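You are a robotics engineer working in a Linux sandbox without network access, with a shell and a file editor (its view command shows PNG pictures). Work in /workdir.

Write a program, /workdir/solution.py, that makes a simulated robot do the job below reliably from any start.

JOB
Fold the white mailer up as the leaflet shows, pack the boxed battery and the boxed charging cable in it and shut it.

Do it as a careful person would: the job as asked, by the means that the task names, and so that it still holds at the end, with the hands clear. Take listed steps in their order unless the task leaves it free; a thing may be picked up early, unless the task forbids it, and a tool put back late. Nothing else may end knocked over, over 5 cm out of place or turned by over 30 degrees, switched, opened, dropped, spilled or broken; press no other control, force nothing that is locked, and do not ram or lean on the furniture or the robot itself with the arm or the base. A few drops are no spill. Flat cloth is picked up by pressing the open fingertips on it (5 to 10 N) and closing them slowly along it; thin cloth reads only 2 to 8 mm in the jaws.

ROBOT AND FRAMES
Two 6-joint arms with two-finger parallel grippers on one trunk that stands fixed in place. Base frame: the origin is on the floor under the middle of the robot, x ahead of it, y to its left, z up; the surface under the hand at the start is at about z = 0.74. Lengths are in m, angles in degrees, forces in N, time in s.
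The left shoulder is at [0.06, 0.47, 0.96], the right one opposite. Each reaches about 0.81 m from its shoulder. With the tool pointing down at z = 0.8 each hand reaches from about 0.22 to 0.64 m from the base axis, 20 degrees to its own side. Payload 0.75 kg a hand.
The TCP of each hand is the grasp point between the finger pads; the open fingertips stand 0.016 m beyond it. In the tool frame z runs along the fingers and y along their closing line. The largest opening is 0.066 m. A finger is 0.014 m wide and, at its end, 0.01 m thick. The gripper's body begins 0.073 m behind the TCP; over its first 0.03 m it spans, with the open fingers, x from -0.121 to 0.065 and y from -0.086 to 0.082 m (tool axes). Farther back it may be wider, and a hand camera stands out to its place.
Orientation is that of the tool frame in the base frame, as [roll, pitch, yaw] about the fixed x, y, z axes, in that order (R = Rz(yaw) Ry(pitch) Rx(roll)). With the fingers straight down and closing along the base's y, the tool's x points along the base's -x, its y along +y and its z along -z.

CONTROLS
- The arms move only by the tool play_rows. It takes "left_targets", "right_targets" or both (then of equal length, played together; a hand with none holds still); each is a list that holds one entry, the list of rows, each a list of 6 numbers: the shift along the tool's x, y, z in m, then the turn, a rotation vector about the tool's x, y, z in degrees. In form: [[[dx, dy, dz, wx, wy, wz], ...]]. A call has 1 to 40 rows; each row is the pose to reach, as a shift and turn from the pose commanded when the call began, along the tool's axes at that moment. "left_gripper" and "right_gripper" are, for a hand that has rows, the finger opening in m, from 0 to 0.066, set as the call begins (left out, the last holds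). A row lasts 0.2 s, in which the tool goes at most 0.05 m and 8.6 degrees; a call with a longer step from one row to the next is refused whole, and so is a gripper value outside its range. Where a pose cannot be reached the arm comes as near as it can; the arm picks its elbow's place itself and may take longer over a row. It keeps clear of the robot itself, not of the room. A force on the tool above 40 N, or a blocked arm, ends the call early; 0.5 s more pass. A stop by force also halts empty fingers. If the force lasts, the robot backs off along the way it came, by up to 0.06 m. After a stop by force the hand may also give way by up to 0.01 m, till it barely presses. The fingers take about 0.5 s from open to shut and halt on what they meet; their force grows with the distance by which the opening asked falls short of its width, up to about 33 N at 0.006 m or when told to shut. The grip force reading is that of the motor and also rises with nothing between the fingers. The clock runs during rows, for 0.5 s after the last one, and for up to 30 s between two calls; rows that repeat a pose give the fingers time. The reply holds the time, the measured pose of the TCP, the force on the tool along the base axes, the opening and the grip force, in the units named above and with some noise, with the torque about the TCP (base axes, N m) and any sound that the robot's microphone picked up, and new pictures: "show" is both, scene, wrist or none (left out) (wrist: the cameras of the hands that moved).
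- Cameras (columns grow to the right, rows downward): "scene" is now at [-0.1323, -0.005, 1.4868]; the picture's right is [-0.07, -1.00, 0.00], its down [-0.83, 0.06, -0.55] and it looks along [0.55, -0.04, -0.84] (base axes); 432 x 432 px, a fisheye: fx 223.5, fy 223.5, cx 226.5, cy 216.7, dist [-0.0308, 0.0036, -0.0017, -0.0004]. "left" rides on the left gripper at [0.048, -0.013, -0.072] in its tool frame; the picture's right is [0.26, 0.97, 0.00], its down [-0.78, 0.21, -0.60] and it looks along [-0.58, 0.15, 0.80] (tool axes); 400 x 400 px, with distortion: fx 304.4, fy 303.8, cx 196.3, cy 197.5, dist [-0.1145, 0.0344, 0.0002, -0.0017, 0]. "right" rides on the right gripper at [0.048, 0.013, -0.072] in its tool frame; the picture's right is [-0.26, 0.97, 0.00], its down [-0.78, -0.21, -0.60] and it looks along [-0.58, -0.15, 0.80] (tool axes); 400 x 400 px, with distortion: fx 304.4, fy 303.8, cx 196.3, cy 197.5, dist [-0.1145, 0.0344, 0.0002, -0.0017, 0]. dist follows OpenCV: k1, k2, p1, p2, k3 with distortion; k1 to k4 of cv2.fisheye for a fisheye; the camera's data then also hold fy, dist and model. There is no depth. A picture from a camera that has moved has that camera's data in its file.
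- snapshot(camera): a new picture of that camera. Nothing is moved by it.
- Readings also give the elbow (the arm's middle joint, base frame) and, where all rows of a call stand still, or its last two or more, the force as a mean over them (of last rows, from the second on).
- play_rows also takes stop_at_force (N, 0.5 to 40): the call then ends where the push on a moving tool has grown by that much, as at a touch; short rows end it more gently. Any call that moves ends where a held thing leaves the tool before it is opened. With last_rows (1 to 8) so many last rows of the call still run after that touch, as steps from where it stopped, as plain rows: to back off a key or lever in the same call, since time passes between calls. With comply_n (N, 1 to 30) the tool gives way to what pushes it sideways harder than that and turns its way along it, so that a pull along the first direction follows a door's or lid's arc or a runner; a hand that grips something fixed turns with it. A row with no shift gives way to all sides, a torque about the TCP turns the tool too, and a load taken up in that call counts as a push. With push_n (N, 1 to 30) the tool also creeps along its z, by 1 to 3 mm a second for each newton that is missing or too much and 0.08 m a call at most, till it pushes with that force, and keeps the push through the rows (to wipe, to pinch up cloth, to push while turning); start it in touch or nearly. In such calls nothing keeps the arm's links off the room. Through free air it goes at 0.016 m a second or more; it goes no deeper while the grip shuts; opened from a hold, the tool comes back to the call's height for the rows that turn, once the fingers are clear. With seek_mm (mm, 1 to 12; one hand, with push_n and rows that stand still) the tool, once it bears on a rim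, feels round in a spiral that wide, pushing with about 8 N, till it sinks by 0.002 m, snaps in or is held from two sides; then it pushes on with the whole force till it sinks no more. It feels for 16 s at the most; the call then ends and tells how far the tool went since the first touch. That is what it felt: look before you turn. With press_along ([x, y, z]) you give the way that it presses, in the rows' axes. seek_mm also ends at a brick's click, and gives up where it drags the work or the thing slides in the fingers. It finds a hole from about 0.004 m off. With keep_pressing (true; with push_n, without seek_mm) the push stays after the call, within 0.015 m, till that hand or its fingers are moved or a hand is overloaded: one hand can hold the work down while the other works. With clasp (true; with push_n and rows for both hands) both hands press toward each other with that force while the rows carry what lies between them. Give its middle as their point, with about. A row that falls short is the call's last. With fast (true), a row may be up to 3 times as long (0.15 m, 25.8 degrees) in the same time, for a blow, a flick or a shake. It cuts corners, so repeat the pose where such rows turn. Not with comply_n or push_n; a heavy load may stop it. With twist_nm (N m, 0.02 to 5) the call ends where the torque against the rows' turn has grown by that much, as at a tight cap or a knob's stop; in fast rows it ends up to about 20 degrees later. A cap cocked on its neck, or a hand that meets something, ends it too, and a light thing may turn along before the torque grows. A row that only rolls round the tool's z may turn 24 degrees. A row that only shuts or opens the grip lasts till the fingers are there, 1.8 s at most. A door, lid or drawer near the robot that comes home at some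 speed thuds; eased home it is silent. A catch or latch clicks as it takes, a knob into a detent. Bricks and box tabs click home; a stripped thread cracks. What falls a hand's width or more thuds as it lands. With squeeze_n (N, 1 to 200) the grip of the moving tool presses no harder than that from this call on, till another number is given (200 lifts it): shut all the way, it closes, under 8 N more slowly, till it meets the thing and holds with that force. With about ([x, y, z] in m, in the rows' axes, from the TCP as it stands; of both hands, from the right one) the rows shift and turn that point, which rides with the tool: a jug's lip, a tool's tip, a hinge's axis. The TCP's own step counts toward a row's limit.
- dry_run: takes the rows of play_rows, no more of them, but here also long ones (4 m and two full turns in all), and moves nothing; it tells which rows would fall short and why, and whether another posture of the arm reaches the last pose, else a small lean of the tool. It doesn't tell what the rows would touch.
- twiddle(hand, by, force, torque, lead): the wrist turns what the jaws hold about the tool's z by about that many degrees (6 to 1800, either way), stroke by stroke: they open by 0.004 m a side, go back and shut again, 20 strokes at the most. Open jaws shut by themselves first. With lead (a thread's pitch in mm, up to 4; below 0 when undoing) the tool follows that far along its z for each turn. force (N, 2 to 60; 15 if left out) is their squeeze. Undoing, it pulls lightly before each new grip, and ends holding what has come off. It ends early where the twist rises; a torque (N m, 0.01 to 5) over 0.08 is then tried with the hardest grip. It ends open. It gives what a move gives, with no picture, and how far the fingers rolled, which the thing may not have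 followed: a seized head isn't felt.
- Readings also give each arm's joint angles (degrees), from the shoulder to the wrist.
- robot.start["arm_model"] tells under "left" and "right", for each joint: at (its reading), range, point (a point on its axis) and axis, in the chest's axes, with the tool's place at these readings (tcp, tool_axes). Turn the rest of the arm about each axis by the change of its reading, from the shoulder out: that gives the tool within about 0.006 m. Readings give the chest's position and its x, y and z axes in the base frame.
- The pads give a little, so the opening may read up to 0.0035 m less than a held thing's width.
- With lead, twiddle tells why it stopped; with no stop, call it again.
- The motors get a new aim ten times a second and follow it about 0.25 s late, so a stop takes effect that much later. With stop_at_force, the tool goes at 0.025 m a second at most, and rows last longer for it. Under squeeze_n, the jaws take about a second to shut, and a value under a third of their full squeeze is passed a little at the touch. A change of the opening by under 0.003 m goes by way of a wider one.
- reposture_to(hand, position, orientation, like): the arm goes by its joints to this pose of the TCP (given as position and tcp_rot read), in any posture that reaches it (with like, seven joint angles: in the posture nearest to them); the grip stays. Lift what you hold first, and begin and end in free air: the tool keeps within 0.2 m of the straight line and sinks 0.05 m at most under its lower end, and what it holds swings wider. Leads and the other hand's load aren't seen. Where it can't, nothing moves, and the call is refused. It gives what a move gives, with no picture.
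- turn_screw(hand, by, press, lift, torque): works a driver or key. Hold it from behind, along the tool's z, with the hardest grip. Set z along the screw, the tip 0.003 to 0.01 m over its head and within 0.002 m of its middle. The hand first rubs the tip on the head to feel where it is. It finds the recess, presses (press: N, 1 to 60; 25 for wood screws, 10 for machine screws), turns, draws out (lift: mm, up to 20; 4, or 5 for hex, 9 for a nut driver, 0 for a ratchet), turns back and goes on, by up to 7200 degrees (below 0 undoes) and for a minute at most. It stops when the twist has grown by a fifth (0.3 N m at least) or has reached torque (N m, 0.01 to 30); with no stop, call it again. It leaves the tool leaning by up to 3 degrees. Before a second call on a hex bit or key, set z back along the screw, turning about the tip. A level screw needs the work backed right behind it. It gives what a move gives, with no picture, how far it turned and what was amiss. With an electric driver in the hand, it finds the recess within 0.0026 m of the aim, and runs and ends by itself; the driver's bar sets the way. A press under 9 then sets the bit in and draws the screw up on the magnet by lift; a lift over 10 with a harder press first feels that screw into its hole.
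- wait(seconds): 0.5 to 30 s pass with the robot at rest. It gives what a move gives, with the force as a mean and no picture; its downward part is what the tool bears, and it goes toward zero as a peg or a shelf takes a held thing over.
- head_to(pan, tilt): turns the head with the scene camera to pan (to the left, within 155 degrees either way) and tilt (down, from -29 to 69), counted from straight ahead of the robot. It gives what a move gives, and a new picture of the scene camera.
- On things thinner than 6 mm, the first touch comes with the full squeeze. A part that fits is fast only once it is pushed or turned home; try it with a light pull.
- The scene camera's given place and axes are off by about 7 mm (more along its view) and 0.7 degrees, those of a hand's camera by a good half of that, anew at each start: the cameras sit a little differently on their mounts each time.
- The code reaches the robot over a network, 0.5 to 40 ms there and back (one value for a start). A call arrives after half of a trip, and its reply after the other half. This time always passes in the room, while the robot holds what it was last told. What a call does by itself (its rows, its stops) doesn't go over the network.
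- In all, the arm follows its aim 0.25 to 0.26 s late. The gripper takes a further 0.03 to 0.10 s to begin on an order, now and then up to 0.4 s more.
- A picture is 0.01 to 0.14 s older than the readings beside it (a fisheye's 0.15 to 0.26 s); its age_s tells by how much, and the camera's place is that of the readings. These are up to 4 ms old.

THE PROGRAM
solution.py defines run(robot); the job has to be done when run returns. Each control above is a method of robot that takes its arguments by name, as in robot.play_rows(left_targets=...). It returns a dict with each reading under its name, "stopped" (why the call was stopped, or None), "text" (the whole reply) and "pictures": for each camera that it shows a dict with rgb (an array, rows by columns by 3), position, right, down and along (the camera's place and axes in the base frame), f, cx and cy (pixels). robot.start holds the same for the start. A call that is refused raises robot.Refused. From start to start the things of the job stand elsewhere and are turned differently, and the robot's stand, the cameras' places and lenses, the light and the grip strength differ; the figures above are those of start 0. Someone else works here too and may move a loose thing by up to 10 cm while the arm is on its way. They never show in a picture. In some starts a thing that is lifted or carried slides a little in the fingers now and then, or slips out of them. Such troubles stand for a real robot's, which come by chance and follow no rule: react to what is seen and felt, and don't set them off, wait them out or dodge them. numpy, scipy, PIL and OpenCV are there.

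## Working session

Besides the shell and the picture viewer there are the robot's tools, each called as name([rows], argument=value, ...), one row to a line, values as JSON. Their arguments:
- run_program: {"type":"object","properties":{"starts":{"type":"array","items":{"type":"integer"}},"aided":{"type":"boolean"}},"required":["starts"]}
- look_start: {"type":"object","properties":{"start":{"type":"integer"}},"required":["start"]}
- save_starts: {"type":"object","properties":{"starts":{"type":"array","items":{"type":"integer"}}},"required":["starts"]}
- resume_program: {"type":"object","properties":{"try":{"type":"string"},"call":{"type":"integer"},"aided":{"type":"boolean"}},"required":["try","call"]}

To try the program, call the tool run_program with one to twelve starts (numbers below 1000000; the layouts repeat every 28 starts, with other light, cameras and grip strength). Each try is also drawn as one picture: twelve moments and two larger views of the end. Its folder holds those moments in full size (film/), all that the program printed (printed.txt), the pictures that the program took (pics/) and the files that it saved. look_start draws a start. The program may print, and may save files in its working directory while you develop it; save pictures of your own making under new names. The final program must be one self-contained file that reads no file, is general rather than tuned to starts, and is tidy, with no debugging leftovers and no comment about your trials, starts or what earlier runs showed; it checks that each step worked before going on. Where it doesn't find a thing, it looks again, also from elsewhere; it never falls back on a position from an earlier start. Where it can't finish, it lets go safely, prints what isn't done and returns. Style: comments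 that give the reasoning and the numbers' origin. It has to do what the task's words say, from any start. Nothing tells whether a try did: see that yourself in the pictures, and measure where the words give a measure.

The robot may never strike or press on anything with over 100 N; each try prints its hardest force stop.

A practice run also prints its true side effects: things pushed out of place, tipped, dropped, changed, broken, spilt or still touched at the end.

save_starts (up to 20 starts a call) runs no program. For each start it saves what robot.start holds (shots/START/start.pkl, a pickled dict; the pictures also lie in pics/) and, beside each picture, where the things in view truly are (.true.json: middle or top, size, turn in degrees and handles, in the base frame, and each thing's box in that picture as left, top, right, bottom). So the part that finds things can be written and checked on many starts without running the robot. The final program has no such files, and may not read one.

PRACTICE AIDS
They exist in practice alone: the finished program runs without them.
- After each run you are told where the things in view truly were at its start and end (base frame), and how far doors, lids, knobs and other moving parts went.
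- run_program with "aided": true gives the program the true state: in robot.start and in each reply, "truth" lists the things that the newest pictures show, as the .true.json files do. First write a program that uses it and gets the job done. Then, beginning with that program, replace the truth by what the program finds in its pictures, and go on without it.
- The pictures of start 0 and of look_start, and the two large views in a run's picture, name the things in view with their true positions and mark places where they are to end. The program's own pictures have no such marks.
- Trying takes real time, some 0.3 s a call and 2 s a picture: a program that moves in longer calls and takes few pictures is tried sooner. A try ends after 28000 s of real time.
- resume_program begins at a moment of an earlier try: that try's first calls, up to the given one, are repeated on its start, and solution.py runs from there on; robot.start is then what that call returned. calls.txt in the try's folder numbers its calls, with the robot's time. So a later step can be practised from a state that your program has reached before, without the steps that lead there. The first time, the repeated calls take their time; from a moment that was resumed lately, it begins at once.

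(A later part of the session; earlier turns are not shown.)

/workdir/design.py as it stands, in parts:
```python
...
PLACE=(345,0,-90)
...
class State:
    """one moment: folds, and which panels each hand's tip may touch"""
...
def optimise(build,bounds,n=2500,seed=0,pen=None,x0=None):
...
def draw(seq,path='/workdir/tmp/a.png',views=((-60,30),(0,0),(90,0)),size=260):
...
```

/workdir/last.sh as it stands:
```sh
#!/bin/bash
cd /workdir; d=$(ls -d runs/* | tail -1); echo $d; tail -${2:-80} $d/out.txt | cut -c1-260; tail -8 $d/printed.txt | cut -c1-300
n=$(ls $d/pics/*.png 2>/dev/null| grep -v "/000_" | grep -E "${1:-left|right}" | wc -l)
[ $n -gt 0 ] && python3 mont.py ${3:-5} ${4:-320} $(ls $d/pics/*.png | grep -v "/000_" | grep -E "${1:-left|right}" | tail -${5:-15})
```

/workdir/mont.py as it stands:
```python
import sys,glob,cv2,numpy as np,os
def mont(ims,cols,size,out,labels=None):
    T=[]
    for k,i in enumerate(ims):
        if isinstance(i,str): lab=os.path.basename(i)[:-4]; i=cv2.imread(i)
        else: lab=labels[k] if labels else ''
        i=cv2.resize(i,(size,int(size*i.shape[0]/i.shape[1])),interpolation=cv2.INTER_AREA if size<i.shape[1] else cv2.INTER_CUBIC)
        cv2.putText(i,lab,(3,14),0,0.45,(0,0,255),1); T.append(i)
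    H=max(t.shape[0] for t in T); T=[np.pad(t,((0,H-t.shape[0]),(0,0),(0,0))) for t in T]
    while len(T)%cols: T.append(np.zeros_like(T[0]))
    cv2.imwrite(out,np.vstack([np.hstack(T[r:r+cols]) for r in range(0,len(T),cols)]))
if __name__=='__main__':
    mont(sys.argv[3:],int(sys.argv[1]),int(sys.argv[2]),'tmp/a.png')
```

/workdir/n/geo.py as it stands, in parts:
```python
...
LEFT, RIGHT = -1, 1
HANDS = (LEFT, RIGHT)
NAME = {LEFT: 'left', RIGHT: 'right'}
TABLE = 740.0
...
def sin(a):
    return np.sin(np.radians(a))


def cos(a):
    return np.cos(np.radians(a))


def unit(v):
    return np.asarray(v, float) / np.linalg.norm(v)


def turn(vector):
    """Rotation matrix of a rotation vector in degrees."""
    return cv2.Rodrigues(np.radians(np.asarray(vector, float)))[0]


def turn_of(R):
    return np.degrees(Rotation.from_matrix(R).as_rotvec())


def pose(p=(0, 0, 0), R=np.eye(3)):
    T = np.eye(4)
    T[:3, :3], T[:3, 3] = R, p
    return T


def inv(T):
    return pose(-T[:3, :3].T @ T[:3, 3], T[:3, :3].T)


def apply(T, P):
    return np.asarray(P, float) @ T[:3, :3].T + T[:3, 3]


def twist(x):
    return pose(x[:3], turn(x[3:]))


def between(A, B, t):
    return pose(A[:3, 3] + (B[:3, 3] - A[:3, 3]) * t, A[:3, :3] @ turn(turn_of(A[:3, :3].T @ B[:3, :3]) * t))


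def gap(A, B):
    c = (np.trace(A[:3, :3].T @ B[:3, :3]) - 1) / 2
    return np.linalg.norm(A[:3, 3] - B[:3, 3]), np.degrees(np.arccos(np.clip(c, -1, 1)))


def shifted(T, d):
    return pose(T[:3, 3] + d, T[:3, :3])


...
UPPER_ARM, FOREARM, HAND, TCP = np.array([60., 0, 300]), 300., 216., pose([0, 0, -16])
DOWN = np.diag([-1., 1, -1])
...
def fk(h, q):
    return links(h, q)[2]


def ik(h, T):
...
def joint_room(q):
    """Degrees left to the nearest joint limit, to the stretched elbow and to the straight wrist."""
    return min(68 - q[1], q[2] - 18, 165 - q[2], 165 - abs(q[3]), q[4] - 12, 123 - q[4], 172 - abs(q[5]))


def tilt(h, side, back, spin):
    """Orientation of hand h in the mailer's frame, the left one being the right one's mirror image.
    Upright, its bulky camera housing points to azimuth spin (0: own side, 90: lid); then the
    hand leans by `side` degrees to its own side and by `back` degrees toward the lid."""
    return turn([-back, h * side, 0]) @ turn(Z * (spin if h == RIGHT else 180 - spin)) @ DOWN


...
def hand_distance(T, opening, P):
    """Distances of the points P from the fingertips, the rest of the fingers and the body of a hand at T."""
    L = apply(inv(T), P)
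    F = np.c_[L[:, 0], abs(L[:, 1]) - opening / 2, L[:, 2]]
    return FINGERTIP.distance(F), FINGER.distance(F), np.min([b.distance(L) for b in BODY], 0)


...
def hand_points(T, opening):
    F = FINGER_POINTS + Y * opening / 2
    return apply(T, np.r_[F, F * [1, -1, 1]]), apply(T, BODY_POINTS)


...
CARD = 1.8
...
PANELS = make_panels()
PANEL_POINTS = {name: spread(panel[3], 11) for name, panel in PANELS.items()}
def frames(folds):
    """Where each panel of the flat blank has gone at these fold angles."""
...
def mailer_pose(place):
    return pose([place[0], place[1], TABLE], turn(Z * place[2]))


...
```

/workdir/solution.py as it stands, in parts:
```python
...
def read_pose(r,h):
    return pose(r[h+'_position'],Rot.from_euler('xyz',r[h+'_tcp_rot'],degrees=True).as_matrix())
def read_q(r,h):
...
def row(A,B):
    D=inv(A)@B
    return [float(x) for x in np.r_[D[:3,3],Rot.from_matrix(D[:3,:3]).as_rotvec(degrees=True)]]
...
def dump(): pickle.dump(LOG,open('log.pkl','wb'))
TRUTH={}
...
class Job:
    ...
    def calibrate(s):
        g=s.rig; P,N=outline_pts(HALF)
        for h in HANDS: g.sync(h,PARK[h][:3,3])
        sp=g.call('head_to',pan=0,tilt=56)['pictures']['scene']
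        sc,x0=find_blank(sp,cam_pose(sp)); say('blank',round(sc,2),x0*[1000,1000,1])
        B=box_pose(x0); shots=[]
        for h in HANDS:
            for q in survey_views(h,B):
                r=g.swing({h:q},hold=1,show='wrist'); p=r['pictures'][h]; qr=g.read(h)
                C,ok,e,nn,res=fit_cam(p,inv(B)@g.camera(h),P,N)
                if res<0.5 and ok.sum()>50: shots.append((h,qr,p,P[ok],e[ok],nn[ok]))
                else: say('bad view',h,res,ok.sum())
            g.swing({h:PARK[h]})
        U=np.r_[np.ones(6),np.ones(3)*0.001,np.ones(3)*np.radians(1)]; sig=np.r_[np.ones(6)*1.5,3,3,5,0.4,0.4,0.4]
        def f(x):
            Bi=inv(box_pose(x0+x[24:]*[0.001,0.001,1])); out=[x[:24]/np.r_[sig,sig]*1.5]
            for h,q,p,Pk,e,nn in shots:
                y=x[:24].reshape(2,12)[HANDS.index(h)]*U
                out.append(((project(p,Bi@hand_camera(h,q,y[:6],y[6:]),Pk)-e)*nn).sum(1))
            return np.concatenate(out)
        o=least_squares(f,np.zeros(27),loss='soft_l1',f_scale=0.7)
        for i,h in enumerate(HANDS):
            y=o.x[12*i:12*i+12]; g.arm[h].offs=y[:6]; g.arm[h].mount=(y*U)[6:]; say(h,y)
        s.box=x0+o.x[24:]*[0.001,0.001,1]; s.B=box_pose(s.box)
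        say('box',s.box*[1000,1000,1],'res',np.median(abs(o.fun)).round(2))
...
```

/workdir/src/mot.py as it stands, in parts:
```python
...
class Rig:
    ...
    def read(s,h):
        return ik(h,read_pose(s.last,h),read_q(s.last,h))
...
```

View /workdir/tmp/a.png

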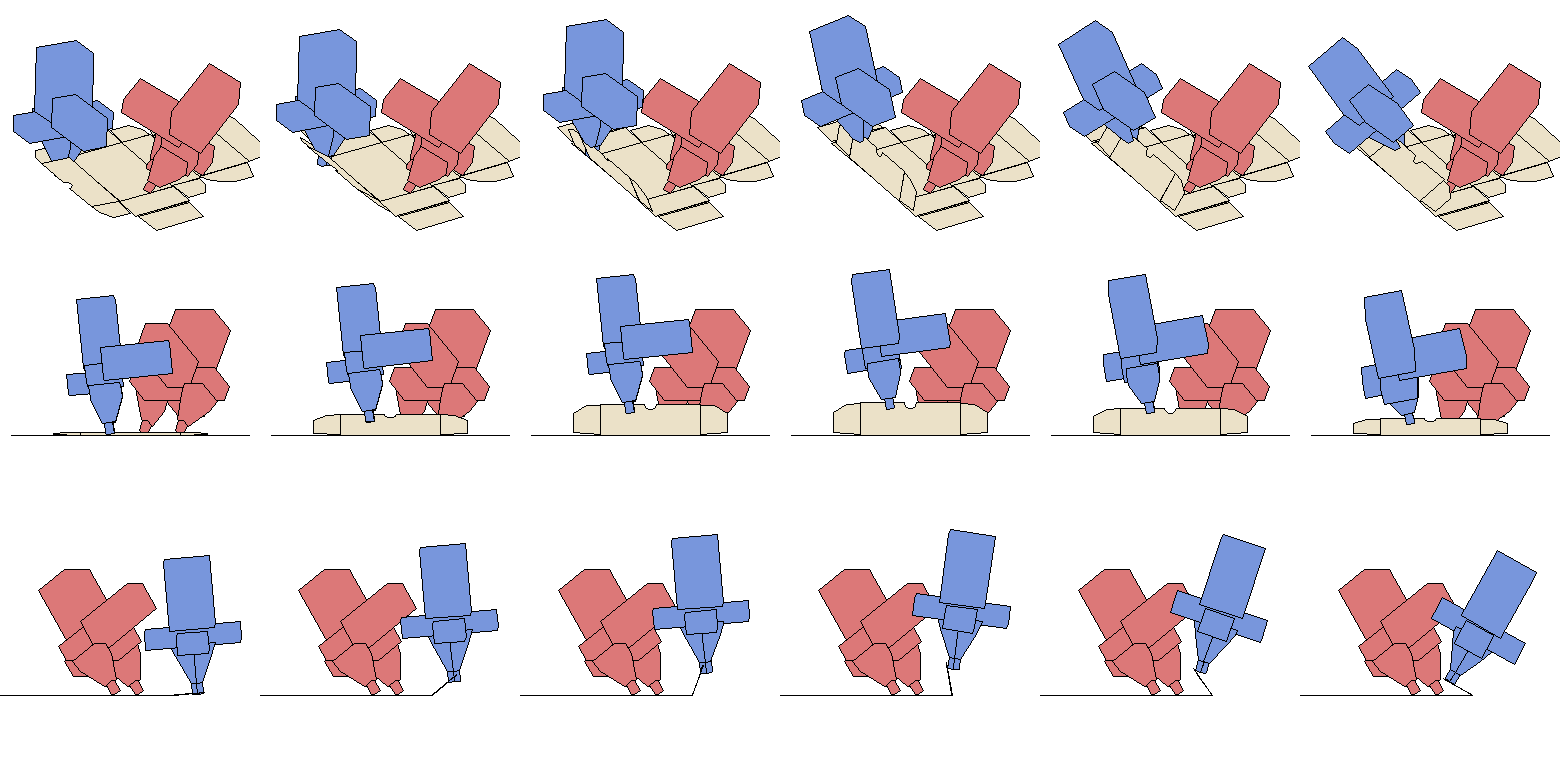

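```bash
cd /workdir; cat > n/rig.py <<'E'


# ---------------------------------------------------------------- motion
class Failed(Exception):
    """A step did not work out."""


STIFFNESS = np.radians([80, 130, 220, 20, 50, 10]) * 1000
PARK = {h: pose([300, -400 * h, 985], DOWN) for h in HANDS}
WIDEST = 66


def droop(q):
    s = sin(q[1] + 11.3)
    return np.array([0, .72 + 1.1 * s, .38, 0, 0, 0]), np.array([.19, .8 + .55 * s, .47, .27, .24, .25])


def jacobian(h, q):
    tip = fk(h, q)[:3, 3]
    return np.array([fk(h, q + 0.01 * e)[:3, 3] - tip for e in np.eye(6)]).T / np.radians(0.01)


class Arm:
    def __init__(self, h):
        self.h = h
        self.zero, self.mount = np.zeros(6), np.zeros(6)
        self.opening = WIDEST

    def adopt(self, command, q):
        self.command, self.q, self.pulled, self.force = command, q, q, np.zeros(3)
        sag, friction = droop(q)
        self.lag = np.clip((ik(self.h, command) + sag - q) / friction, -1, 1)

    def aim(self):
        return fk(self.h, self.q + self.zero)

    def joints(self, T):
        q = ik(self.h, T) - self.zero
        if joint_room(q) < 0:
            raise Failed(f'the {NAME[self.h]} hand cannot reach a pose {q.round()}')
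        return q

    def command_for(self, q, force):
        pulled = q + (jacobian(self.h, q).T @ force / STIFFNESS if force.any() else 0)
        self.lag = np.clip(self.lag + (pulled - self.pulled) / 0.1, -1, 1)
        self.q, self.pulled, self.force = q, pulled, force
        sag, friction = droop(q)
        return fk(self.h, pulled - sag + friction * self.lag)


class Rig:
    def __init__(self, robot):
        self.robot, self.last = robot, robot.start
        self.arm = {h: Arm(h) for h in HANDS}
        self.heard = ''

    def call(self, name, **args):
        reply = getattr(self.robot, name)(**args)
        note_call(self, name, reply)
        if 'left_position' in reply:
            self.last = reply
        self.heard += reply['text']
        return reply

    def read_pose(self, h):
        R = Rotation.from_euler('xyz', self.last[NAME[h] + '_tcp_rot'], degrees=True).as_matrix()
        return pose(np.array(self.last[NAME[h] + '_position']) * 1000, R) @ inv(TCP)

    def read_joints(self, h):
        return ik(h, self.read_pose(h))

    def tip(self, h):
        return fk(h, self.read_joints(h) + self.arm[h].zero)

    def width(self, h):
        return self.last[NAME[h] + '_gripper_width'] * 1000

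    def reposture(self, h, T):
        tcp = T @ TCP
        self.call('reposture_to', hand=NAME[h], position=(tcp[:3, 3] / 1000).tolist(),
                  orientation=Rotation.from_matrix(tcp[:3, :3]).as_euler('xyz', degrees=True).tolist())
        self.arm[h].adopt(T, self.read_joints(h))

    def play(self, paths, rest=1, grip=None, **options):
        """paths: for each hand a list of (joints, force), one entry per row."""
        count = max(map(len, paths.values())) + rest
        for first in range(0, count, 40):
            args = dict(options)
            for h, path in paths.items():
                arm = self.arm[h]
                origin, rows = inv(arm.command @ TCP), []
                for i in range(first, min(count, first + 40)):
                    T = arm.command_for(*path[min(i, len(path) - 1)])
                    shift, angle = gap(arm.command @ TCP, T @ TCP)
                    arm.command = between(arm.command, T, 1 / max(1, shift / 46, angle / 8.3))
                    step = origin @ arm.command @ TCP
                    rows.append(np.r_[step[:3, 3] / 1000, turn_of(step[:3, :3])].tolist())
                args[NAME[h] + '_targets'] = [rows]
                if grip and h in grip and first == 0:
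                    arm.opening = grip[h]
                    args[NAME[h] + '_gripper'] = grip[h] / 1000
            reply = self.call('play_rows', **args)
            for h in paths:
                if reply['stopped'] or f'{NAME[h]} hand out of reach' in reply['text']:
                    self.arm[h].adopt(self.read_pose(h), self.read_joints(h))
            if reply['stopped']:
                raise Failed(reply['stopped'])
        return reply

    def move(self, targets, step=12, push=None, **options):
        """Straight lines through the poses given for each hand, `step` mm a row."""
        targets = {h: [T] if np.ndim(T) == 2 else T for h, T in targets.items()}
        at = {h: self.arm[h].aim() for h in targets}
        force = {h: np.array((push or {}).get(h, self.arm[h].force), float) for h in targets}
        paths = {h: [] for h in targets}
        for k in range(max(map(len, targets.values()))):
            to = {h: poses[min(k, len(poses) - 1)] for h, poses in targets.items()}
            shift, angle = np.max([gap(at[h], to[h]) for h in targets], 0)
            rows = int(np.ceil(max(shift / step, angle / 5.5, 0.5) - 0.01))
            for h in targets:
                paths[h] += [(self.arm[h].joints(between(at[h], to[h], (i + 1) / rows)), force[h]) for i in range(rows)]
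            at = to
        return self.play(paths, **options)

    def swing(self, routes, **options):
        """Through the joint positions given for each hand, evenly in the joints."""
        paths = {}
        for h, route in routes.items():
            paths[h] = []
            for a, b in zip([self.arm[h].q] + route, route):
                poses = [fk(h, q) for q in np.linspace(a, b, 11)]
                shift, angle = 10 * np.max([gap(A, B) for A, B in zip(poses, poses[1:])], 0)
                rows = int(max(shift / 35, angle / 7)) + 1
                paths[h] += [(a + (b - a) * min(1, (i + 1) / (rows + 0.3)), np.zeros(3)) for i in range(rows + 1)]
        return self.play(paths, **options)

    def grip(self, openings, rest=4, **options):
        return self.play({h: [(self.arm[h].q, self.arm[h].force)] for h in openings}, rest, openings, **options)

    def wait(self, seconds):
        return self.call('wait', seconds=seconds)
E
cat > n/eye.py <<'E'


# ---------------------------------------------------------------- cameras
def camera_in_hand(h):
    return TCP @ pose([48, 13 * h, -72], turn(Z * (90 + 14.8 * h)) @ turn(X * -36.55))


def hand_camera(h, q, zero, mount):
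    return fk(h, q + zero) @ camera_in_hand(h) @ twist(mount)


def looking(h, eye, at, spin):
    """Pose of the hand that puts its camera at eye, with the point `at` in the picture's free upper part."""
    along = unit(np.array(at) - eye)
    right = unit(np.cross(along, [0.01, 0.02, 1]))
    R = np.c_[right, np.cross(along, right), along] @ turn(Z * spin) @ turn(X * -7)
    return pose(eye, R) @ inv(camera_in_hand(h))


class View:
    """A picture and the pose of the camera that took it."""

    def __init__(self, picture, camera=None):
        self.rgb = picture['rgb'].astype(np.float32)
        self.K = np.array([[picture['f'], 0, picture['cx']], [0, picture['fy'], picture['cy']], [0, 0, 1]])
        self.dist, self.fisheye = np.array(picture['dist'], float), picture['model'] == 'fisheye'
        if camera is None:
            u, _, v = np.linalg.svd(np.c_[picture['right'], picture['down'], picture['along']])
            camera = pose(np.array(picture['position']) * 1000, u @ v)
        self.camera = camera

    def project(self, P, camera=None):
        x, y, z = np.moveaxis(apply(inv(self.camera if camera is None else camera), P), -1, 0)
        k = self.dist
        if self.fisheye:
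            r = np.hypot(x, y) + 1e-9
            t = np.arctan2(r, z)
            scale = t * np.polyval(np.r_[k[3::-1], 1], t * t) / r
            u, v = x * scale, y * scale
        else:
            a, b = x / np.maximum(z, 0.1), y / np.maximum(z, 0.1)
            r2 = np.minimum(a * a + b * b, 2)
            scale = np.polyval([k[4], k[1], k[0], 1], r2)
            u = a * scale + 2 * k[2] * a * b + k[3] * (r2 + 2 * a * a)
            v = b * scale + 2 * k[3] * a * b + k[2] * (r2 + 2 * b * b)
        return np.stack([u, v], -1) * np.diag(self.K)[:2] + self.K[:2, 2]

    def from_above(self, xs, ys, z):
        gx, gy = np.meshgrid(xs, ys, indexing='ij')
        return sample(self.rgb, self.project(np.stack([gx, gy, np.full(gx.shape, z)], -1)))


def sample(image, uv):
    uv = np.asarray(uv, np.float32)
    grid = uv if uv.ndim == 3 else uv[None]
    return cv2.remap(image, grid[..., 0], grid[..., 1], cv2.INTER_LINEAR).reshape(uv.shape[:-1] + image.shape[2:])


HALF = np.array([(11, -111.6), (88.4, -111.6), (88.4, -110.3), (112.5, -108.8), (137, -94.8), (137, -58.5), (137, -54.8),
                 (148.8, -54.8), (149, -51.8), (210, -48.8), (210, -38), (211.5, -38), (211.5, -19), (210, -19), (210, 19),
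                 (211.5, 19), (211.5, 38), (210, 38), (210, 48.8), (149, 51.8), (148.8, 54.8), (137, 54.8), (137, 58.5),
                 (137, 94.8), (112.5, 108.8), (97, 109.8), (100, 119.5), (108, 126), (117, 136.5), (131.3, 158),
                 (131.3, 195), (82.3, 212.5), (79.3, 216), (79.3, 248), (73.5, 262.7), (70, 265), (60, 268.5), (0, 268.5)])


def blank_rim():
    points, normals = [], []
    for a, b in zip(HALF, HALF[1:]):
        length = np.linalg.norm(b - a)
        d = (b - a) / length
        if length >= 12 and a[1] != 248:
            for t in np.arange(3, length - 2, 5):
                for s in HANDS:
                    points.append([*(a + d * t) * [s, 1], CARD / 2])
                    normals.append([s * d[1], -d[0], 0])
    return np.array(points), np.array(normals)


def find_blank(view):
    cell, n = 4, 72
    xs, ys = np.arange(0, 850, cell), np.arange(-550, 550, cell)
    image = view.from_above(xs, ys, TABLE) + 1
    blueness = image[..., 2] / image[..., 0]
    middle = np.outer((xs > 250) & (xs < 550), abs(ys) < 350)
    lit = image[..., 0] > 0.55 * np.percentile(image[middle][:, 0], 70)
    wood, white = np.percentile(blueness[middle & lit], [25, 85])
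    score = np.clip((blueness - (wood + white) / 2) / (white - wood) * 3, -1, 1) * lit * (blueness < white + 0.2)
    best = (-1, None)
    for yaw in range(-180, 180, 3):
        R = turn(Z * yaw)[:2, :2]
        outline = (np.r_[HALF, HALF[::-1] * [-1, 1]] - [0, 60]) @ R.T
        shape = np.zeros((2 * n + 1, 2 * n + 1), np.uint8)
        cv2.fillPoly(shape, [np.round((outline[:, ::-1] / cell + n) * 16).astype(np.int32)], 1, shift=4)
        around, rim = cv2.dilate(shape, np.ones((11, 11))) - shape, shape - cv2.erode(shape, np.ones((11, 11)))
        kernel = (rim / rim.sum() + 0.5 * shape / shape.sum() - 1.5 * around / around.sum()) / 3
        match = cv2.filter2D(score.astype(np.float32), -1, kernel, borderType=cv2.BORDER_CONSTANT)
        i, j = np.unravel_index(match.argmax(), match.shape)
        if match[i, j] > best[0]:
            best = (match[i, j], np.r_[[xs[i], ys[j]] - R @ [0, 60], yaw])
    return best


def find_edges(view, camera, P, N, reach):
    blue = cv2.GaussianBlur(view.rgb[..., 2], (0, 0), 0.8)
    uv = view.project(P, camera)
    along, out = view.project(P + np.cross(Z, N) * 2, camera) - uv, view.project(P + N * 2, camera) - uv
    normal = np.c_[along[:, 1], -along[:, 0]]
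    normal *= (np.sign((normal * out).sum(1)) / (np.linalg.norm(normal, axis=1) + 1e-9))[:, None]
    s = np.arange(-reach - 1, reach + 1.1, 0.5)
    values = sample(blue, uv[:, None] + normal[:, None] * s[:, None])
    drop, s = values[:, :-4] - values[:, 4:], s[2:-2]
    i, k = np.arange(len(P)), np.clip(drop.argmax(1), 1, len(s) - 2)
    a, b, c = drop[i, k - 1], drop[i, k], drop[i, k + 1]
    edge = uv + normal * (s[k] + 0.25 * np.clip((a - c) / np.minimum(a - 2 * b + c, -1e-6), -2, 2))[:, None]
    card, wood = sample(view.rgb, edge - normal * 3) + 1, sample(view.rgb, edge + normal * 3) + 1
    ok = ((b > 8) & (wood[:, 0] > 0.55 * card[:, 0]) & (card[:, 2] / card[:, 0] > 0.72)
          & (wood[:, 2] / wood[:, 0] < 0.85 * card[:, 2] / card[:, 0])
          & (edge > 4).all(1) & (edge < len(blue) - 5).all(1) & (apply(inv(camera), P)[:, 2] > 30))
    return P[ok], edge[ok], normal[ok]


def edge_errors(view, camera, P, edge, normal):
    return ((view.project(P, camera) - edge) * normal).sum(1)


def match_blank(view, place, reaches=(30, 20, 10, 5, 3)):
    start, x = inv(mailer_pose(place)) @ view.camera, np.zeros(6)
    for reach in reaches:
        found = find_edges(view, start @ twist(x), *BLANK_RIM, reach)

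        def errors(x):
            return np.r_[edge_errors(view, start @ twist(x), *found), x / [10, 10, 10, 3, 3, 3] * reach / 10]
        x = least_squares(errors, x, loss='soft_l1' if reach > 10 else 'cauchy', f_scale=reach / 6,
                          x_scale=[10, 10, 10, 1, 1, 1]).x
    return found if len(found[0]) > 50 and np.median(abs(errors(x))) < 0.5 else None


BLANK_RIM = blank_rim()


def survey_postures(h, place, count=6):
    rng, options = np.random.default_rng(3), []
    for _ in range(20000):
        at = apply(mailer_pose(place), [rng.uniform(-30, 100) * h, rng.uniform(-20, 120), 0])
        eye = at + rng.uniform([-150, -170, 200], [150, 170, 330])
        T = looking(h, eye, at, rng.uniform(0, 360))
        q = ik(h, T)
        if joint_room(q) > 6 and T[2, 3] > 850 and T[2, 2] < -0.55 and 250 < T[0, 3] < 500 and abs(q[3]) < 60 and eye[0] > 220:
            options.append(q)
        if len(options) == 60:
            break
    options, chosen = np.array(options), options[:1]
    while len(chosen) < count:
        apart = np.min([np.linalg.norm((options - q) * [3, 2, 2, 2, 2, 1], axis=1) for q in chosen], 0)
        chosen.append(options[apart.argmax()])
    return sorted(chosen, key=lambda q: q[5])


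def calibrate(rig, place):
    shots = []
    for h in HANDS:
        for q in survey_postures(h, place):
            picture = rig.swing({h: [q]}, show='wrist')['pictures'][NAME[h]]
            q = rig.read_joints(h)
            view = View(picture, hand_camera(h, q, np.zeros(6), np.zeros(6)))
            found = match_blank(view, place)
            if found:
                shots.append((h, q, view, found))
        rig.swing({h: [ik(h, PARK[h])]})
    spread = np.tile([1.5] * 6 + [3, 3, 5, 0.4, 0.4, 0.4], 2)

    def errors(x):
        to_mailer, arms = inv(mailer_pose(place + x[24:])), dict(zip(HANDS, x[:24].reshape(2, 2, 6)))
        return np.concatenate([x[:24] / spread * 1.5] + [edge_errors(view, to_mailer @ hand_camera(h, q, *arms[h]), *found)
                                                         for h, q, view, found in shots])
    fit = least_squares(errors, np.zeros(27), loss='soft_l1', f_scale=0.7)
    for h, (zero, mount) in zip(HANDS, fit.x[:24].reshape(2, 2, 6)):
        rig.arm[h].zero, rig.arm[h].mount = zero, mount
    say('calibrated', len(shots), np.median(abs(fit.fun)).round(2), place + fit.x[24:])
    return place + fit.x[24:]
E
cat > n/dev.py <<'E'
import pickle,traceback
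LOG=[]; TRUTH={}
def say(*a):
    np.set_printoptions(precision=1,suppress=True,linewidth=200)
    open('out.txt','a').write(' '.join(str(x) for x in a)+'\n')
def note_call(rig,name,r):
    rig.n=getattr(rig,'n',0)+1
    LOG.append(dict(n=rig.n,name=name,r=r,arm={h:dict(a.__dict__) for h,a in rig.arm.items()}))
    extra=[l[:170] for l in r['text'].split('\n') if l.strip() and not l.startswith(('left_','right_','time','chest','head','taken','stops so far')) and 'joints allow' not in l]
    if extra: say('call',rig.n,extra)
def flat(o):
    if type(o).__name__ in CLS: return ('@obj',type(o).__name__,flat(o.__dict__))
    if isinstance(o,dict): return {k:flat(v) for k,v in o.items()}
    if isinstance(o,list): return [flat(v) for v in o]
    return o
CLS=('Job','Rig','Arm','View','Item')
def unflat(o):
    if isinstance(o,tuple) and len(o)==3 and isinstance(o[0],str) and o[0]=='@obj':
        x=object.__new__(globals()[o[1]]); x.__dict__.update(unflat(o[2])); return x
    if isinstance(o,dict): return {k:unflat(v) for k,v in o.items()}
    if isinstance(o,list): return [unflat(v) for v in o]
    return o
def ckpt(job,name):
    rb=job.rig.robot; job.rig.robot=None; job.rig.heard=job.rig.heard[-3000:]
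    pickle.dump(flat(job),open(f'ck_{name}.pkl','wb')); job.rig.robot=rb; say('CKPT',name,'call',job.rig.n,'t',job.rig.last['time_s'])
def restore(robot,path):
    job=unflat(pickle.load(open('/workdir/runs/'+path,'rb'))); job.rig.robot=robot; return job
TN={'front wall':'front','back wall':'back','lid':'lid','tuck flap':'tuck','white mailer':'floor'}
for _s in HANDS:
    for _a,_b in (('front ear','front ear'),('back ear','back ear'),('lid wing','wing'),('outer wall','outer'),('wall top','top'),('inner wall','inner')): TN[NAME[_s]+' '+_a]=(_b,_s)
def short(n): return n if isinstance(n,str) else NAME[n[1]][0].upper()+''.join(w[0] for w in n[0].split())
def fmt(folds): return ' '.join(f'{short(n)}={a:.0f}' for n,a in folds.items() if abs(a)>0.9)
def parse_truth(things):
    t={TN.get(x['name'].replace('white mailer ',''),x['name']):x for x in things}
    return t
def truth(job,tag='',cams=('scene',),adopt=True):
    """aided: print the true state and take it over"""
    t={}
    for c in cams: t.update(parse_truth(job.rig.call('snapshot',camera=c).get('truth',[])))
    if not t: return t
    TRUTH.update(t); folds={n:t[n]['now'] for n in PANELS if n in t and 'now' in t[n]}
    allf={**job.folds,**folds}; F=frames(allf)
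    known=[n for n in folds if PANELS[n][0]=='floor' or PANELS[n][0] in folds]
    A=np.array([apply(F[n],PANELS[n][1]) for n in known]+([[0,0,0]] if 'floor' in t else []))
    Bw=np.array([t[n]['pivot'] for n in known]+([t['floor']['centre']] if 'floor' in t else []))*1000
    if len(A)<2: say('  T',job.rig.n,tag,'?',fmt(folds)); return t
    f=lambda x:np.r_[(apply(mailer_pose(x),A)-Bw)[:,:2].ravel(),(x[2]-t['floor']['yaw'])*2 if 'floor' in t else 0]
    p=least_squares(f,job.place).x
    if not hasattr(job,'bias'): job.bias=job.place-p; job.bias[2]=0
    say('  T',job.rig.n,tag,'place',p+job.bias,'err',job.place-p-job.bias,'tilt',t.get('floor',{}).get('tilt'),fmt(folds))
    if adopt: job.place=p+job.bias; job.folds=allf
    return t
def run(robot):
    try: main(robot)
    except Exception as e: say(traceback.format_exc()[-900:])
    finally: pickle.dump(LOG,open('log.pkl','wb'))
E
cat > n/job.py <<'E'


# ---------------------------------------------------------------- the job
class Job:
    def __init__(self, robot):
        self.rig = Rig(robot)
        self.folds = {}

    def world(self, T):
        return mailer_pose(self.place) @ np.array(T)

    def where(self, h):
        return inv(mailer_pose(self.place)) @ self.rig.tip(h)

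    def aim(self, h):
        return inv(mailer_pose(self.place)) @ self.rig.arm[h].aim()

    def move(self, targets, **options):
        return self.rig.move({h: self.world(T) for h, T in targets.items()}, **options)

    def clearance(self, h, q, opening, cloud):
        T = fk(h, q + self.rig.arm[h].zero)
        fingers, body = hand_points(T, opening)
        P = np.r_[fingers, body]
        other = np.concatenate(hand_points(self.rig.arm[-h].aim(), self.rig.arm[-h].opening))
        return min(np.min(hand_distance(T, opening, cloud)), np.min(hand_distance(T, opening, other)) - 3,
                   fingers[:, 2].min() - TABLE, body[:, 2].min() - TABLE - 10,
                   np.maximum(P[:, 0] - 172, P[:, 2] - 826).min() + 8,
                   (630 + 0.3 * np.clip(P[:, 2] - TABLE, 0, None) - P[:, 0]).min(), 10 * joint_room(q) + 20)

    def travel(self, h, T, opening=None, **options):
        """Through free air to a pose in the base frame."""
        arm, F = self.rig.arm[h], frames(self.folds)
        opening = arm.opening if opening is None else opening
        cloud = np.concatenate([apply(mailer_pose(self.place) @ F[name], P) for name, P in PANEL_POINTS.items()])
        start, goal, wide = arm.q, arm.joints(T), max(opening, arm.opening)
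        ends = [self.clearance(h, start, arm.opening, cloud), self.clearance(h, goal, opening, cloud)]

        def free(a, b):
            for q in np.linspace(a, b, int(abs(b - a).max() / 3) + 3)[1:]:
                tip = fk(h, q)
                need = min(25, *(room - 3 + 0.15 * gap(tip, fk(h, end))[0] for room, end in zip(ends, (start, goal))))
                if self.clearance(h, q, wide, cloud) < need:
                    return False
            return True

        def backed(T):
            poses = [shifted(T, d * way) for d in (40, 90, 150) for way in (-T[:3, 2], Z, unit(Z - h * Y), -h * Y)]
            return [q for q in (ik(h, P) - arm.zero for P in poses) if joint_room(q) > 0]
        if free(start, goal):
            return self.rig.swing({h: [goal]}, grip={h: opening}, **options)
        outs = [[]] + [[q] for q in backed(arm.aim()) if free(start, q)]
        ins = [[]] + [[q] for q in backed(T) if free(q, goal)]
        routes = [a + middle + b for middle in ([], [ik(h, PARK[h])]) for a in outs for b in ins]
        for route in sorted(routes[1:], key=lambda r: np.abs(np.diff([start] + r + [goal], axis=0)).max(1).sum() + 5 * len(r)):
            if all(free(a, b) for a, b in zip([start] + route, route + [goal])):
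                return self.rig.swing({h: route + [goal]}, grip={h: opening}, **options)
        raise Failed(f'no free way for the {NAME[h]} hand {ends}')

    def approach(self, h, T, opening, way=Z * 25):
        self.travel(h, self.world(shifted(T, way)), opening)

    def hold(self, h, x, y, lean=0, toward=0, opening=WIDEST, force=14):
        T = pose([h * x, y, CARD + 7 * abs(sin(lean))], tilt(h, lean * cos(toward), lean * sin(toward), toward + 180))
        self.approach(h, T, opening)
        self.move({h: shifted(T, Z * 6)}, rest=0)
        self.move({h: T}, step=3, push={h: -force * Z})

    def let_go(self, h, way=Z * 25):
        self.rig.move({h: self.rig.arm[h].aim()}, push={h: 0 * Z}, rest=0)
        self.move({h: shifted(self.aim(h), way)})

    def set_up(self):
        for h in HANDS:
            self.rig.reposture(h, PARK[h])
        view = View(self.rig.call('head_to', pan=0, tilt=56)['pictures']['scene'])
        score, self.place = find_blank(view)
        self.place = calibrate(self.rig, self.place)
E
cat > b.sh <<'E'
#!/bin/bash
cd /workdir; cat n/geo.py n/rig.py n/eye.py n/job.py n/dev.py "$@" > solution.py; python3 -m py_compile solution.py
E
cat > n/e1.py <<'E'
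def main(robot):
    J=Job(robot); J.set_up(); g=J.rig; truth(J); ckpt(J,'cal')
    for k in range(2):
        J.hold(LEFT,0,30,20,-30,force=10)
        G=inv(mailer_pose(J.place))@g.arm[LEFT].aim(); goal=np.array([345,0,-90.])
        g.move({LEFT:[mailer_pose(p)@G for p in np.linspace(J.place,goal,6)[1:]]},step=5)
        J.place=goal; J.let_go(LEFT); truth(J)
    ckpt(J,'canon')
E
./b.sh n/e1.py
```

```text
(no output)
```

run_program(starts=[2], aided=true)

```text
start 2: the program ran to its end; ended at 91 s after 32 calls; force stops 0; side effects: none; picture: runs/018_start2/film.png
truly, at the start (base frame, m): white mailer middle [0.365, 0.01, 0.741], turned -100.0 degrees; boxed battery middle [0.45, -0.31, 0.748], turned -30.0 degrees; white mailer inside top [0.369, 0.009, 0.742], turned -100.0 degrees; boxed charging cable middle [0.344, 0.289, 0.749], turned 66.0 degrees; white mailer left front ear middle [0.304, 0.134, 0.741], turned to -0.0 degrees (shut 90.0, open 0.0); white mailer left outer wall middle [0.385, 0.128, 0.741], turned to -0.0 degrees (shut 90.0, open 0.0); white mailer left wall top middle [0.391, 0.159, 0.741], turned to 0.0 degrees (shut 90.0, open 0.0); white mailer left inner wall middle [0.396, 0.189, 0.741], turned to 0.0 degrees (shut 90.0, open 0.0); white mailer front wall middle [0.284, 0.024, 0.741], turned to 0.0 degrees (shut 90.0, open 0.0); white mailer left back ear middle [0.464, 0.107, 0.741], turned to 0.0 degrees (shut 90.0, open 0.0); white mailer back wall middle [0.447, -0.004, 0.741], turned to -0.0 degrees (shut 90.0, open 0.0); white mailer left lid wing middle [0.546, 0.085, 0.741], turned to 0.0 degrees (shut 90.0, open 0.0); white mailer right front ear middle [0.267, -0.087, 0.741], turned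 to -0.0 degrees (shut 90.0, open 0.0); white mailer right outer wall middle [0.345, -0.108, 0.741], turned to -0.0 degrees (shut 90.0, open 0.0); white mailer right inner wall middle [0.335, -0.17, 0.741], turned to 0.0 degrees (shut 90.0, open 0.0); white mailer right wall top middle [0.34, -0.139, 0.741], turned to 0.0 degrees (shut 90.0, open 0.0)
truly, at the end (base frame, m): white mailer middle [0.35, 0.003, 0.741], turned -99.0 degrees; boxed battery middle [0.45, -0.31, 0.748], turned -30.0 degrees; white mailer inside top [0.354, 0.002, 0.742], turned -99.0 degrees; boxed charging cable middle [0.344, 0.289, 0.749], turned 66.0 degrees; white mailer back wall middle [0.432, -0.01, 0.741], turned to 0.0 degrees (shut 90.0, open 0.0); white mailer front wall middle [0.269, 0.015, 0.741], turned to 0.2 degrees (shut 90.0, open 0.0); white mailer left outer wall middle [0.369, 0.121, 0.741], turned to 0.0 degrees (shut 90.0, open 0.0); white mailer right outer wall middle [0.332, -0.116, 0.741], turned to 0.0 degrees (shut 90.0, open 0.0); white mailer left back ear middle [0.448, 0.101, 0.741], turned to 0.0 degrees (shut 90.0, open 0.0); white mailer right back ear middle [0.413, -0.12, 0.741], turned to 0.0 degrees (shut 90.0, open 0.0); white mailer left front ear middle [0.288, 0.125, 0.741], turned to 0.0 degrees (shut 90.0, open 0.0); white mailer lid middle [0.512, -0.023, 0.741], turned to -0.0 degrees (shut 90.0, open 0.0); white mailer left wall top middle [0.374, 0.152, 0.741], turned to 0.0 degrees (shut 90.0, open 0.0); white mailer right front ear middle [0.253, -0.096, 0.741], turned to 0.0 degrees (shut 90.0, open 0.0); white mailer left lid wing middle [0.53, 0.08, 0.741], turned to 0.1 degrees (shut 90.0, open 0.0); white mailer left inner wall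 middle [0.379, 0.182, 0.741], turned to 0.0 degrees (shut 90.0, open 0.0)
truly, parts that move: white mailer left front ear turns from 90 (shut) to 0 (open) degrees: -0 at the start, -0 to -0 on the way, 0 at the end; white mailer left outer wall turns from 90 (shut) to 0 (open) degrees: -0 at the start, -0 to -0 on the way, 0 at the end; white mailer left wall top turns from 90 (shut) to 0 (open) degrees: 0 at the start, 0 to 0 on the way, 0 at the end; white mailer left inner wall turns from 90 (shut) to 0 (open) degrees: 0 at the start, 0 to 0 on the way, 0 at the end; white mailer front wall turns from 90 (shut) to 0 (open) degrees: 0 at the start, 0 to 0.2 on the way, 0.2 at the end; white mailer left back ear turns from 90 (shut) to 0 (open) degrees: 0 at the start, 0 to 0 on the way, 0 at the end; white mailer back wall turns from 90 (shut) to 0 (open) degrees: -0 at the start, -0 to -0 on the way, 0 at the end; white mailer left lid wing turns from 90 (shut) to 0 (open) degrees: 0 at the start, 0 to 0.1 on the way, 0.1 at the end
```

```bash
cd /workdir; ./last.sh scene 80 4 300 12
```

```text
runs/018_start2
calibrated 12 0.31 [367.9  10.6 -99.7]
  T 18  place [367.9  10.6 -99.7] err [ 0.  0. -0.] tilt 0 
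CKPT cal call 18 t 72.7
  T 25  place [355.6   5.5 -99. ] err [-10.6  -5.5   9. ] tilt 0 
  T 32  place [ 364.9    2.5 -104.4] err [-19.9  -2.5  14.4] tilt 0 
CKPT canon call 32 t 91.1
```

```bash
cd /workdir; python3 - <<'E'
s=open('n/dev.py').read()
s=s.replace("known=[n for n in folds if PANELS[n][0]=='floor' or PANELS[n][0] in folds]","known=[n for n in folds if n in ('front','back','lid','tuck') and (PANELS[n][0]=='floor' or PANELS[n][0] in folds) or n[0]=='outer']")
open('n/dev.py','w').write(s)
E
cat > n/e1.py <<'E'
def main(robot):
    J=restore(robot,'018_start2/ck_cal.pkl'); g=J.rig; del J.bias; truth(J)
    for k in range(2):
        for h in HANDS: J.hold(h,120,0,15,-30,opening=0,force=4)
        say([J.where(h)[:3,3] for h in HANDS])
        G={h:J.aim(h) for h in HANDS}; goal=np.array([345,0,-90.])
        g.move({h:[mailer_pose(p)@G[h] for p in np.linspace(J.place,goal,6)[1:]] for h in HANDS},step=5)
        J.place=goal; say([J.where(h)[:3,3] for h in HANDS])
        for h in HANDS: J.let_go(h)
        truth(J)
    ckpt(J,'canon')
E
./b.sh n/e1.py
```

```text
(no output)
```

resume_program(try="runs/018_start2", call=18, aided=true)

```text
start 2: the program ran to its end; ended at 104 s after 25 calls; force stops 0; side effects: none; picture: runs/019_start2/film.png
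truly, at the start (base frame, m): white mailer middle [0.365, 0.01, 0.741], turned -100.0 degrees; boxed battery middle [0.45, -0.31, 0.748], turned -30.0 degrees; white mailer inside top [0.369, 0.009, 0.742], turned -100.0 degrees; boxed charging cable middle [0.344, 0.289, 0.749], turned 66.0 degrees; white mailer left front ear middle [0.304, 0.134, 0.741], turned to -0.0 degrees (shut 90.0, open 0.0); white mailer left outer wall middle [0.385, 0.128, 0.741], turned to -0.0 degrees (shut 90.0, open 0.0); white mailer left wall top middle [0.391, 0.159, 0.741], turned to 0.0 degrees (shut 90.0, open 0.0); white mailer left inner wall middle [0.396, 0.189, 0.741], turned to 0.0 degrees (shut 90.0, open 0.0); white mailer front wall middle [0.284, 0.024, 0.741], turned to 0.0 degrees (shut 90.0, open 0.0); white mailer left back ear middle [0.464, 0.107, 0.741], turned to 0.0 degrees (shut 90.0, open 0.0); white mailer back wall middle [0.447, -0.004, 0.741], turned to -0.0 degrees (shut 90.0, open 0.0); white mailer left lid wing middle [0.546, 0.085, 0.741], turned to 0.0 degrees (shut 90.0, open 0.0); white mailer right front ear middle [0.267, -0.087, 0.741], turned to -0.0 degrees (shut 90.0, open 0.0); white mailer right outer wall middle [0.345, -0.108, 0.741], turned to -0.0 degrees (shut 90.0, open 0.0); white mailer right inner wall middle [0.335, -0.17, 0.741], turned to 0.0 degrees (shut 90.0, open 0.0); white mailer right wall top middle [0.34, -0.139, 0.741], turned to 0.0 degrees (shut 90.0, open 0.0)
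truly, at the end (base frame, m): white mailer middle [0.356, 0.003, 0.741], turned -91.0 degrees; boxed battery middle [0.45, -0.31, 0.748], turned -30.0 degrees; white mailer inside top [0.36, 0.003, 0.742], turned -91.0 degrees; boxed charging cable middle [0.344, 0.289, 0.749], turned 66.0 degrees; white mailer right outer wall middle [0.355, -0.117, 0.741], turned to -0.0 degrees (shut 90.0, open 0.0); white mailer left outer wall middle [0.358, 0.123, 0.741], turned to -0.0 degrees (shut 90.0, open 0.0); white mailer right wall top middle [0.354, -0.148, 0.741], turned to 0.5 degrees (shut 90.0, open 0.0); white mailer left wall top middle [0.358, 0.155, 0.741], turned to 0.4 degrees (shut 90.0, open 0.0); white mailer right inner wall middle [0.354, -0.179, 0.741], turned to 0.0 degrees (shut 90.0, open 0.0); white mailer left front ear middle [0.277, 0.116, 0.741], turned to 0.0 degrees (shut 90.0, open 0.0); white mailer left inner wall middle [0.359, 0.185, 0.741], turned to -0.0 degrees (shut 90.0, open 0.0); white mailer right front ear middle [0.274, -0.108, 0.741], turned to 0.0 degrees (shut 90.0, open 0.0); white mailer right back ear middle [0.436, -0.11, 0.741], turned to 0.0 degrees (shut 90.0, open 0.0); white mailer left back ear middle [0.439, 0.114, 0.741], turned to 0.0 degrees (shut 90.0, open 0.0); white mailer front wall middle [0.274, 0.004, 0.741], turned to 0.0 degrees (shut 90.0, open 0.0); white mailer back wall middle [0.439, 0.002, 0.741], turned to -0.0 degrees (shut 90.0, open 0.0)
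truly, parts that move: white mailer left front ear turns from 90 (shut) to 0 (open) degrees: -0 at the start, -0 to -0 on the way, 0 at the end; white mailer left outer wall turns from 90 (shut) to 0 (open) degrees: -0 at the start, -0 to -0 on the way, -0 at the end; white mailer left wall top turns from 90 (shut) to 0 (open) degrees: 0 at the start, 0 to 0.4 on the way, 0.4 at the end; white mailer left inner wall turns from 90 (shut) to 0 (open) degrees: 0 at the start, 0 to 0 on the way, -0 at the end; white mailer front wall turns from 90 (shut) to 0 (open) degrees: 0 at the start, 0 to 0 on the way, 0 at the end; white mailer left back ear turns from 90 (shut) to 0 (open) degrees: 0 at the start, 0 to 0 on the way, 0 at the end; white mailer back wall turns from 90 (shut) to 0 (open) degrees: -0 at the start, -0 to -0 on the way, -0 at the end; white mailer left lid wing turns from 90 (shut) to 0 (open) degrees: 0 at the start, 0 to 0 on the way, 0 at the end
```

```bash
cd /workdir; ./last.sh scene 80 4 300 12
cat > tmp/d2.py <<'E'
exec(open('design.py').read())
# back wall by the pinched left ear
def pinch(folds,s,u,r,pitch,flip):
    T=frames(folds)[('back ear',s)]
    z=-np.array([s*cos(pitch),sin(pitch),0]); y=Z*flip
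    return T@pose([s*(88.4+u),53.6+r,CARD/2],np.c_[np.cross(y,z),y,z])
ang=(0,20,45,70,95,120,145)
for flip in (1,-1):
  def build(x):
    seq=[]
    for a in ang:
        e=np.interp(a,(0,45,95,145),x[2:6]); f={'back':a,('back ear',LEFT):e,'front':86}
        seq.append((State(f,{LEFT:[('back ear',LEFT)]}),{LEFT:(pinch(f,LEFT,x[6],x[0],x[1],flip),2)}))
    return seq
  x=optimise(build,[(20,42),(0,55),(35,60),(0,50),(-15,20),(-35,0),(15,25)],n=300)
  draw(build(x),f'tmp/b{flip}.png',views=((-60,30),(0,0)),size=220)
cv2.imwrite('tmp/a.png',np.vstack([cv2.imread(f'tmp/b{f}.png') for f in (1,-1)]))
E
export OMP_NUM_THREADS=1 OPENBLAS_NUM_THREADS=1; time python3 tmp/d2.py
```

```text
runs/019_start2
  T 19  ? 
[array([-121.4,   -3.5,    0.5]), array([122.1,  -2.4,   2.5])]
[array([-122.3,   -0.3,    1. ]), array([120.7,  -1.1,   2.7])]
  T 31  place [345.    0.  -93.7] err [0.  0.  3.7] tilt 0 
[array([-122.4,   -1.5,    0.9]), array([121.5,  -3.1,   2.2])]
[array([-122.8,   -1.5,    1.2]), array([119.3,  -3.7,   2.5])]
  T 43  place [348.6   2.6 -90.8] err [-3.6 -2.6  0.8] tilt 0 
CKPT canon call 43 t 104.0
best -0.41 [42, 36, 59, 39, -14, -35, 25]
   lq@0=0.1 ltable@4=0.1 lbody:('wing', -1)@3=0.5 lfing*@3=1.2
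best -0.1 [42, 34, 58, 45, 14, -28, 25]
   lq@0=0.3 ltable@0=0.7 lfing*@1=1.0 lleaf@0=1.3
real	0m28.108s
user	0m27.995s
sys	0m0.080s
```

View /workdir/tmp/a.png

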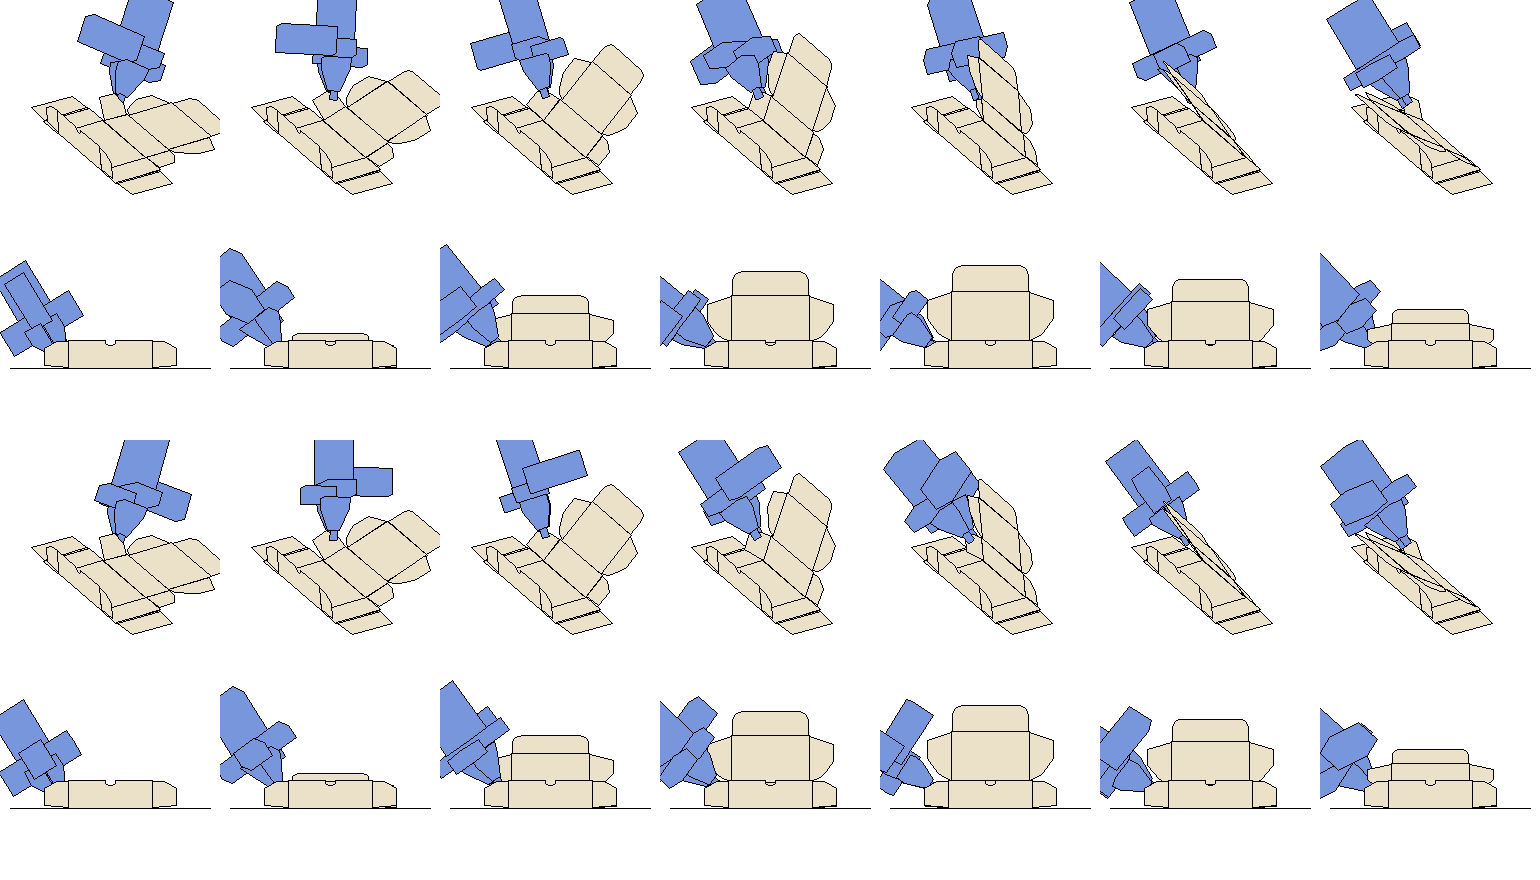

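```bash
cd /workdir
cat > tmp/d2.py <<'E'
exec(open('design.py').read())
def pinch(folds,s,u,r,pitch,flip):
    T=frames(folds)[('back ear',s)]
    z=-np.array([s*cos(pitch),sin(pitch),0]); y=Z*flip
    return T@pose([s*(88.4+u),53.6+r,CARD/2],np.c_[np.cross(y,z),y,z])
for flip,p,es in ((-1,34,(58,45,14,-28)),(1,36,(59,39,-14,-35))):
  for a in (0,20,45,70,95,120,145):
    f={'back':a,('back ear',LEFT):np.interp(a,(0,45,95,145),es),'front':86}; T=pinch(f,LEFT,25,42,p,flip)
    print(a,ik(LEFT,mailer_pose(PLACE)@T),hand_points(T,2)[1][:,2].min().round(),T[:3,0]*10)
E
python3 tmp/d2.py
```

```text
0 [28.6 64.5 49.3 40.8 88.5  9.1] 21.0 [-3.  -8.3  4.7]
20 [30.5 47.1 77.9 41.7 62.5 -9.7] 53.0 [-3.4 -9.3  1.3]
45 [ 34.   34.  102.4  56.9  34.6 -41.4] 63.0 [-4.  -8.7 -3.1]
70 [  34.2   31.4  117.5  105.9   30.5 -114.7] 43.0 [-4.9 -5.4 -6.8]
95 [  33.7   33.7  123.9  126.9   41.6 -164.5] 27.0 [-5.4 -0.6 -8.4]
120 [ 32.7  34.6 123.6 121.7  43.8 166. ] 22.0 [-5.6  4.7 -6.8]
145 [ 37.7  31.  124.8 125.9  32.5 135.4] 22.0 [-4.9  8.3 -2.6]
0 [  28.8   67.1   44.3   40.4   92.3 -168.7] 25.0 [ 3.   8.1 -5. ]
20 [ 29.7  48.7  75.8  42.8  65.6 168.2] 47.0 [ 3.8  9.1 -1.5]
45 [ 31.5  36.3 100.   59.6  41.  131.1] 55.0 [4.6 8.3 3.1]
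70 [ 27.7  37.6 107.6  84.1  46.1  70.8] 7.0 [5.7 4.  7.2]
95 [ 26.8  39.4 103.7  76.7  51.9  40.9] 4.0 [ 5.7 -2.1  7.9]
120 [ 31.5  33.3 112.8  84.9  38.9  10.8] 28.0 [ 5.3 -6.2  5.8]
145 [ 39.3  28.9 121.9 113.4  24.2 -34.4] 38.0 [ 4.8 -8.6  1.9]
```

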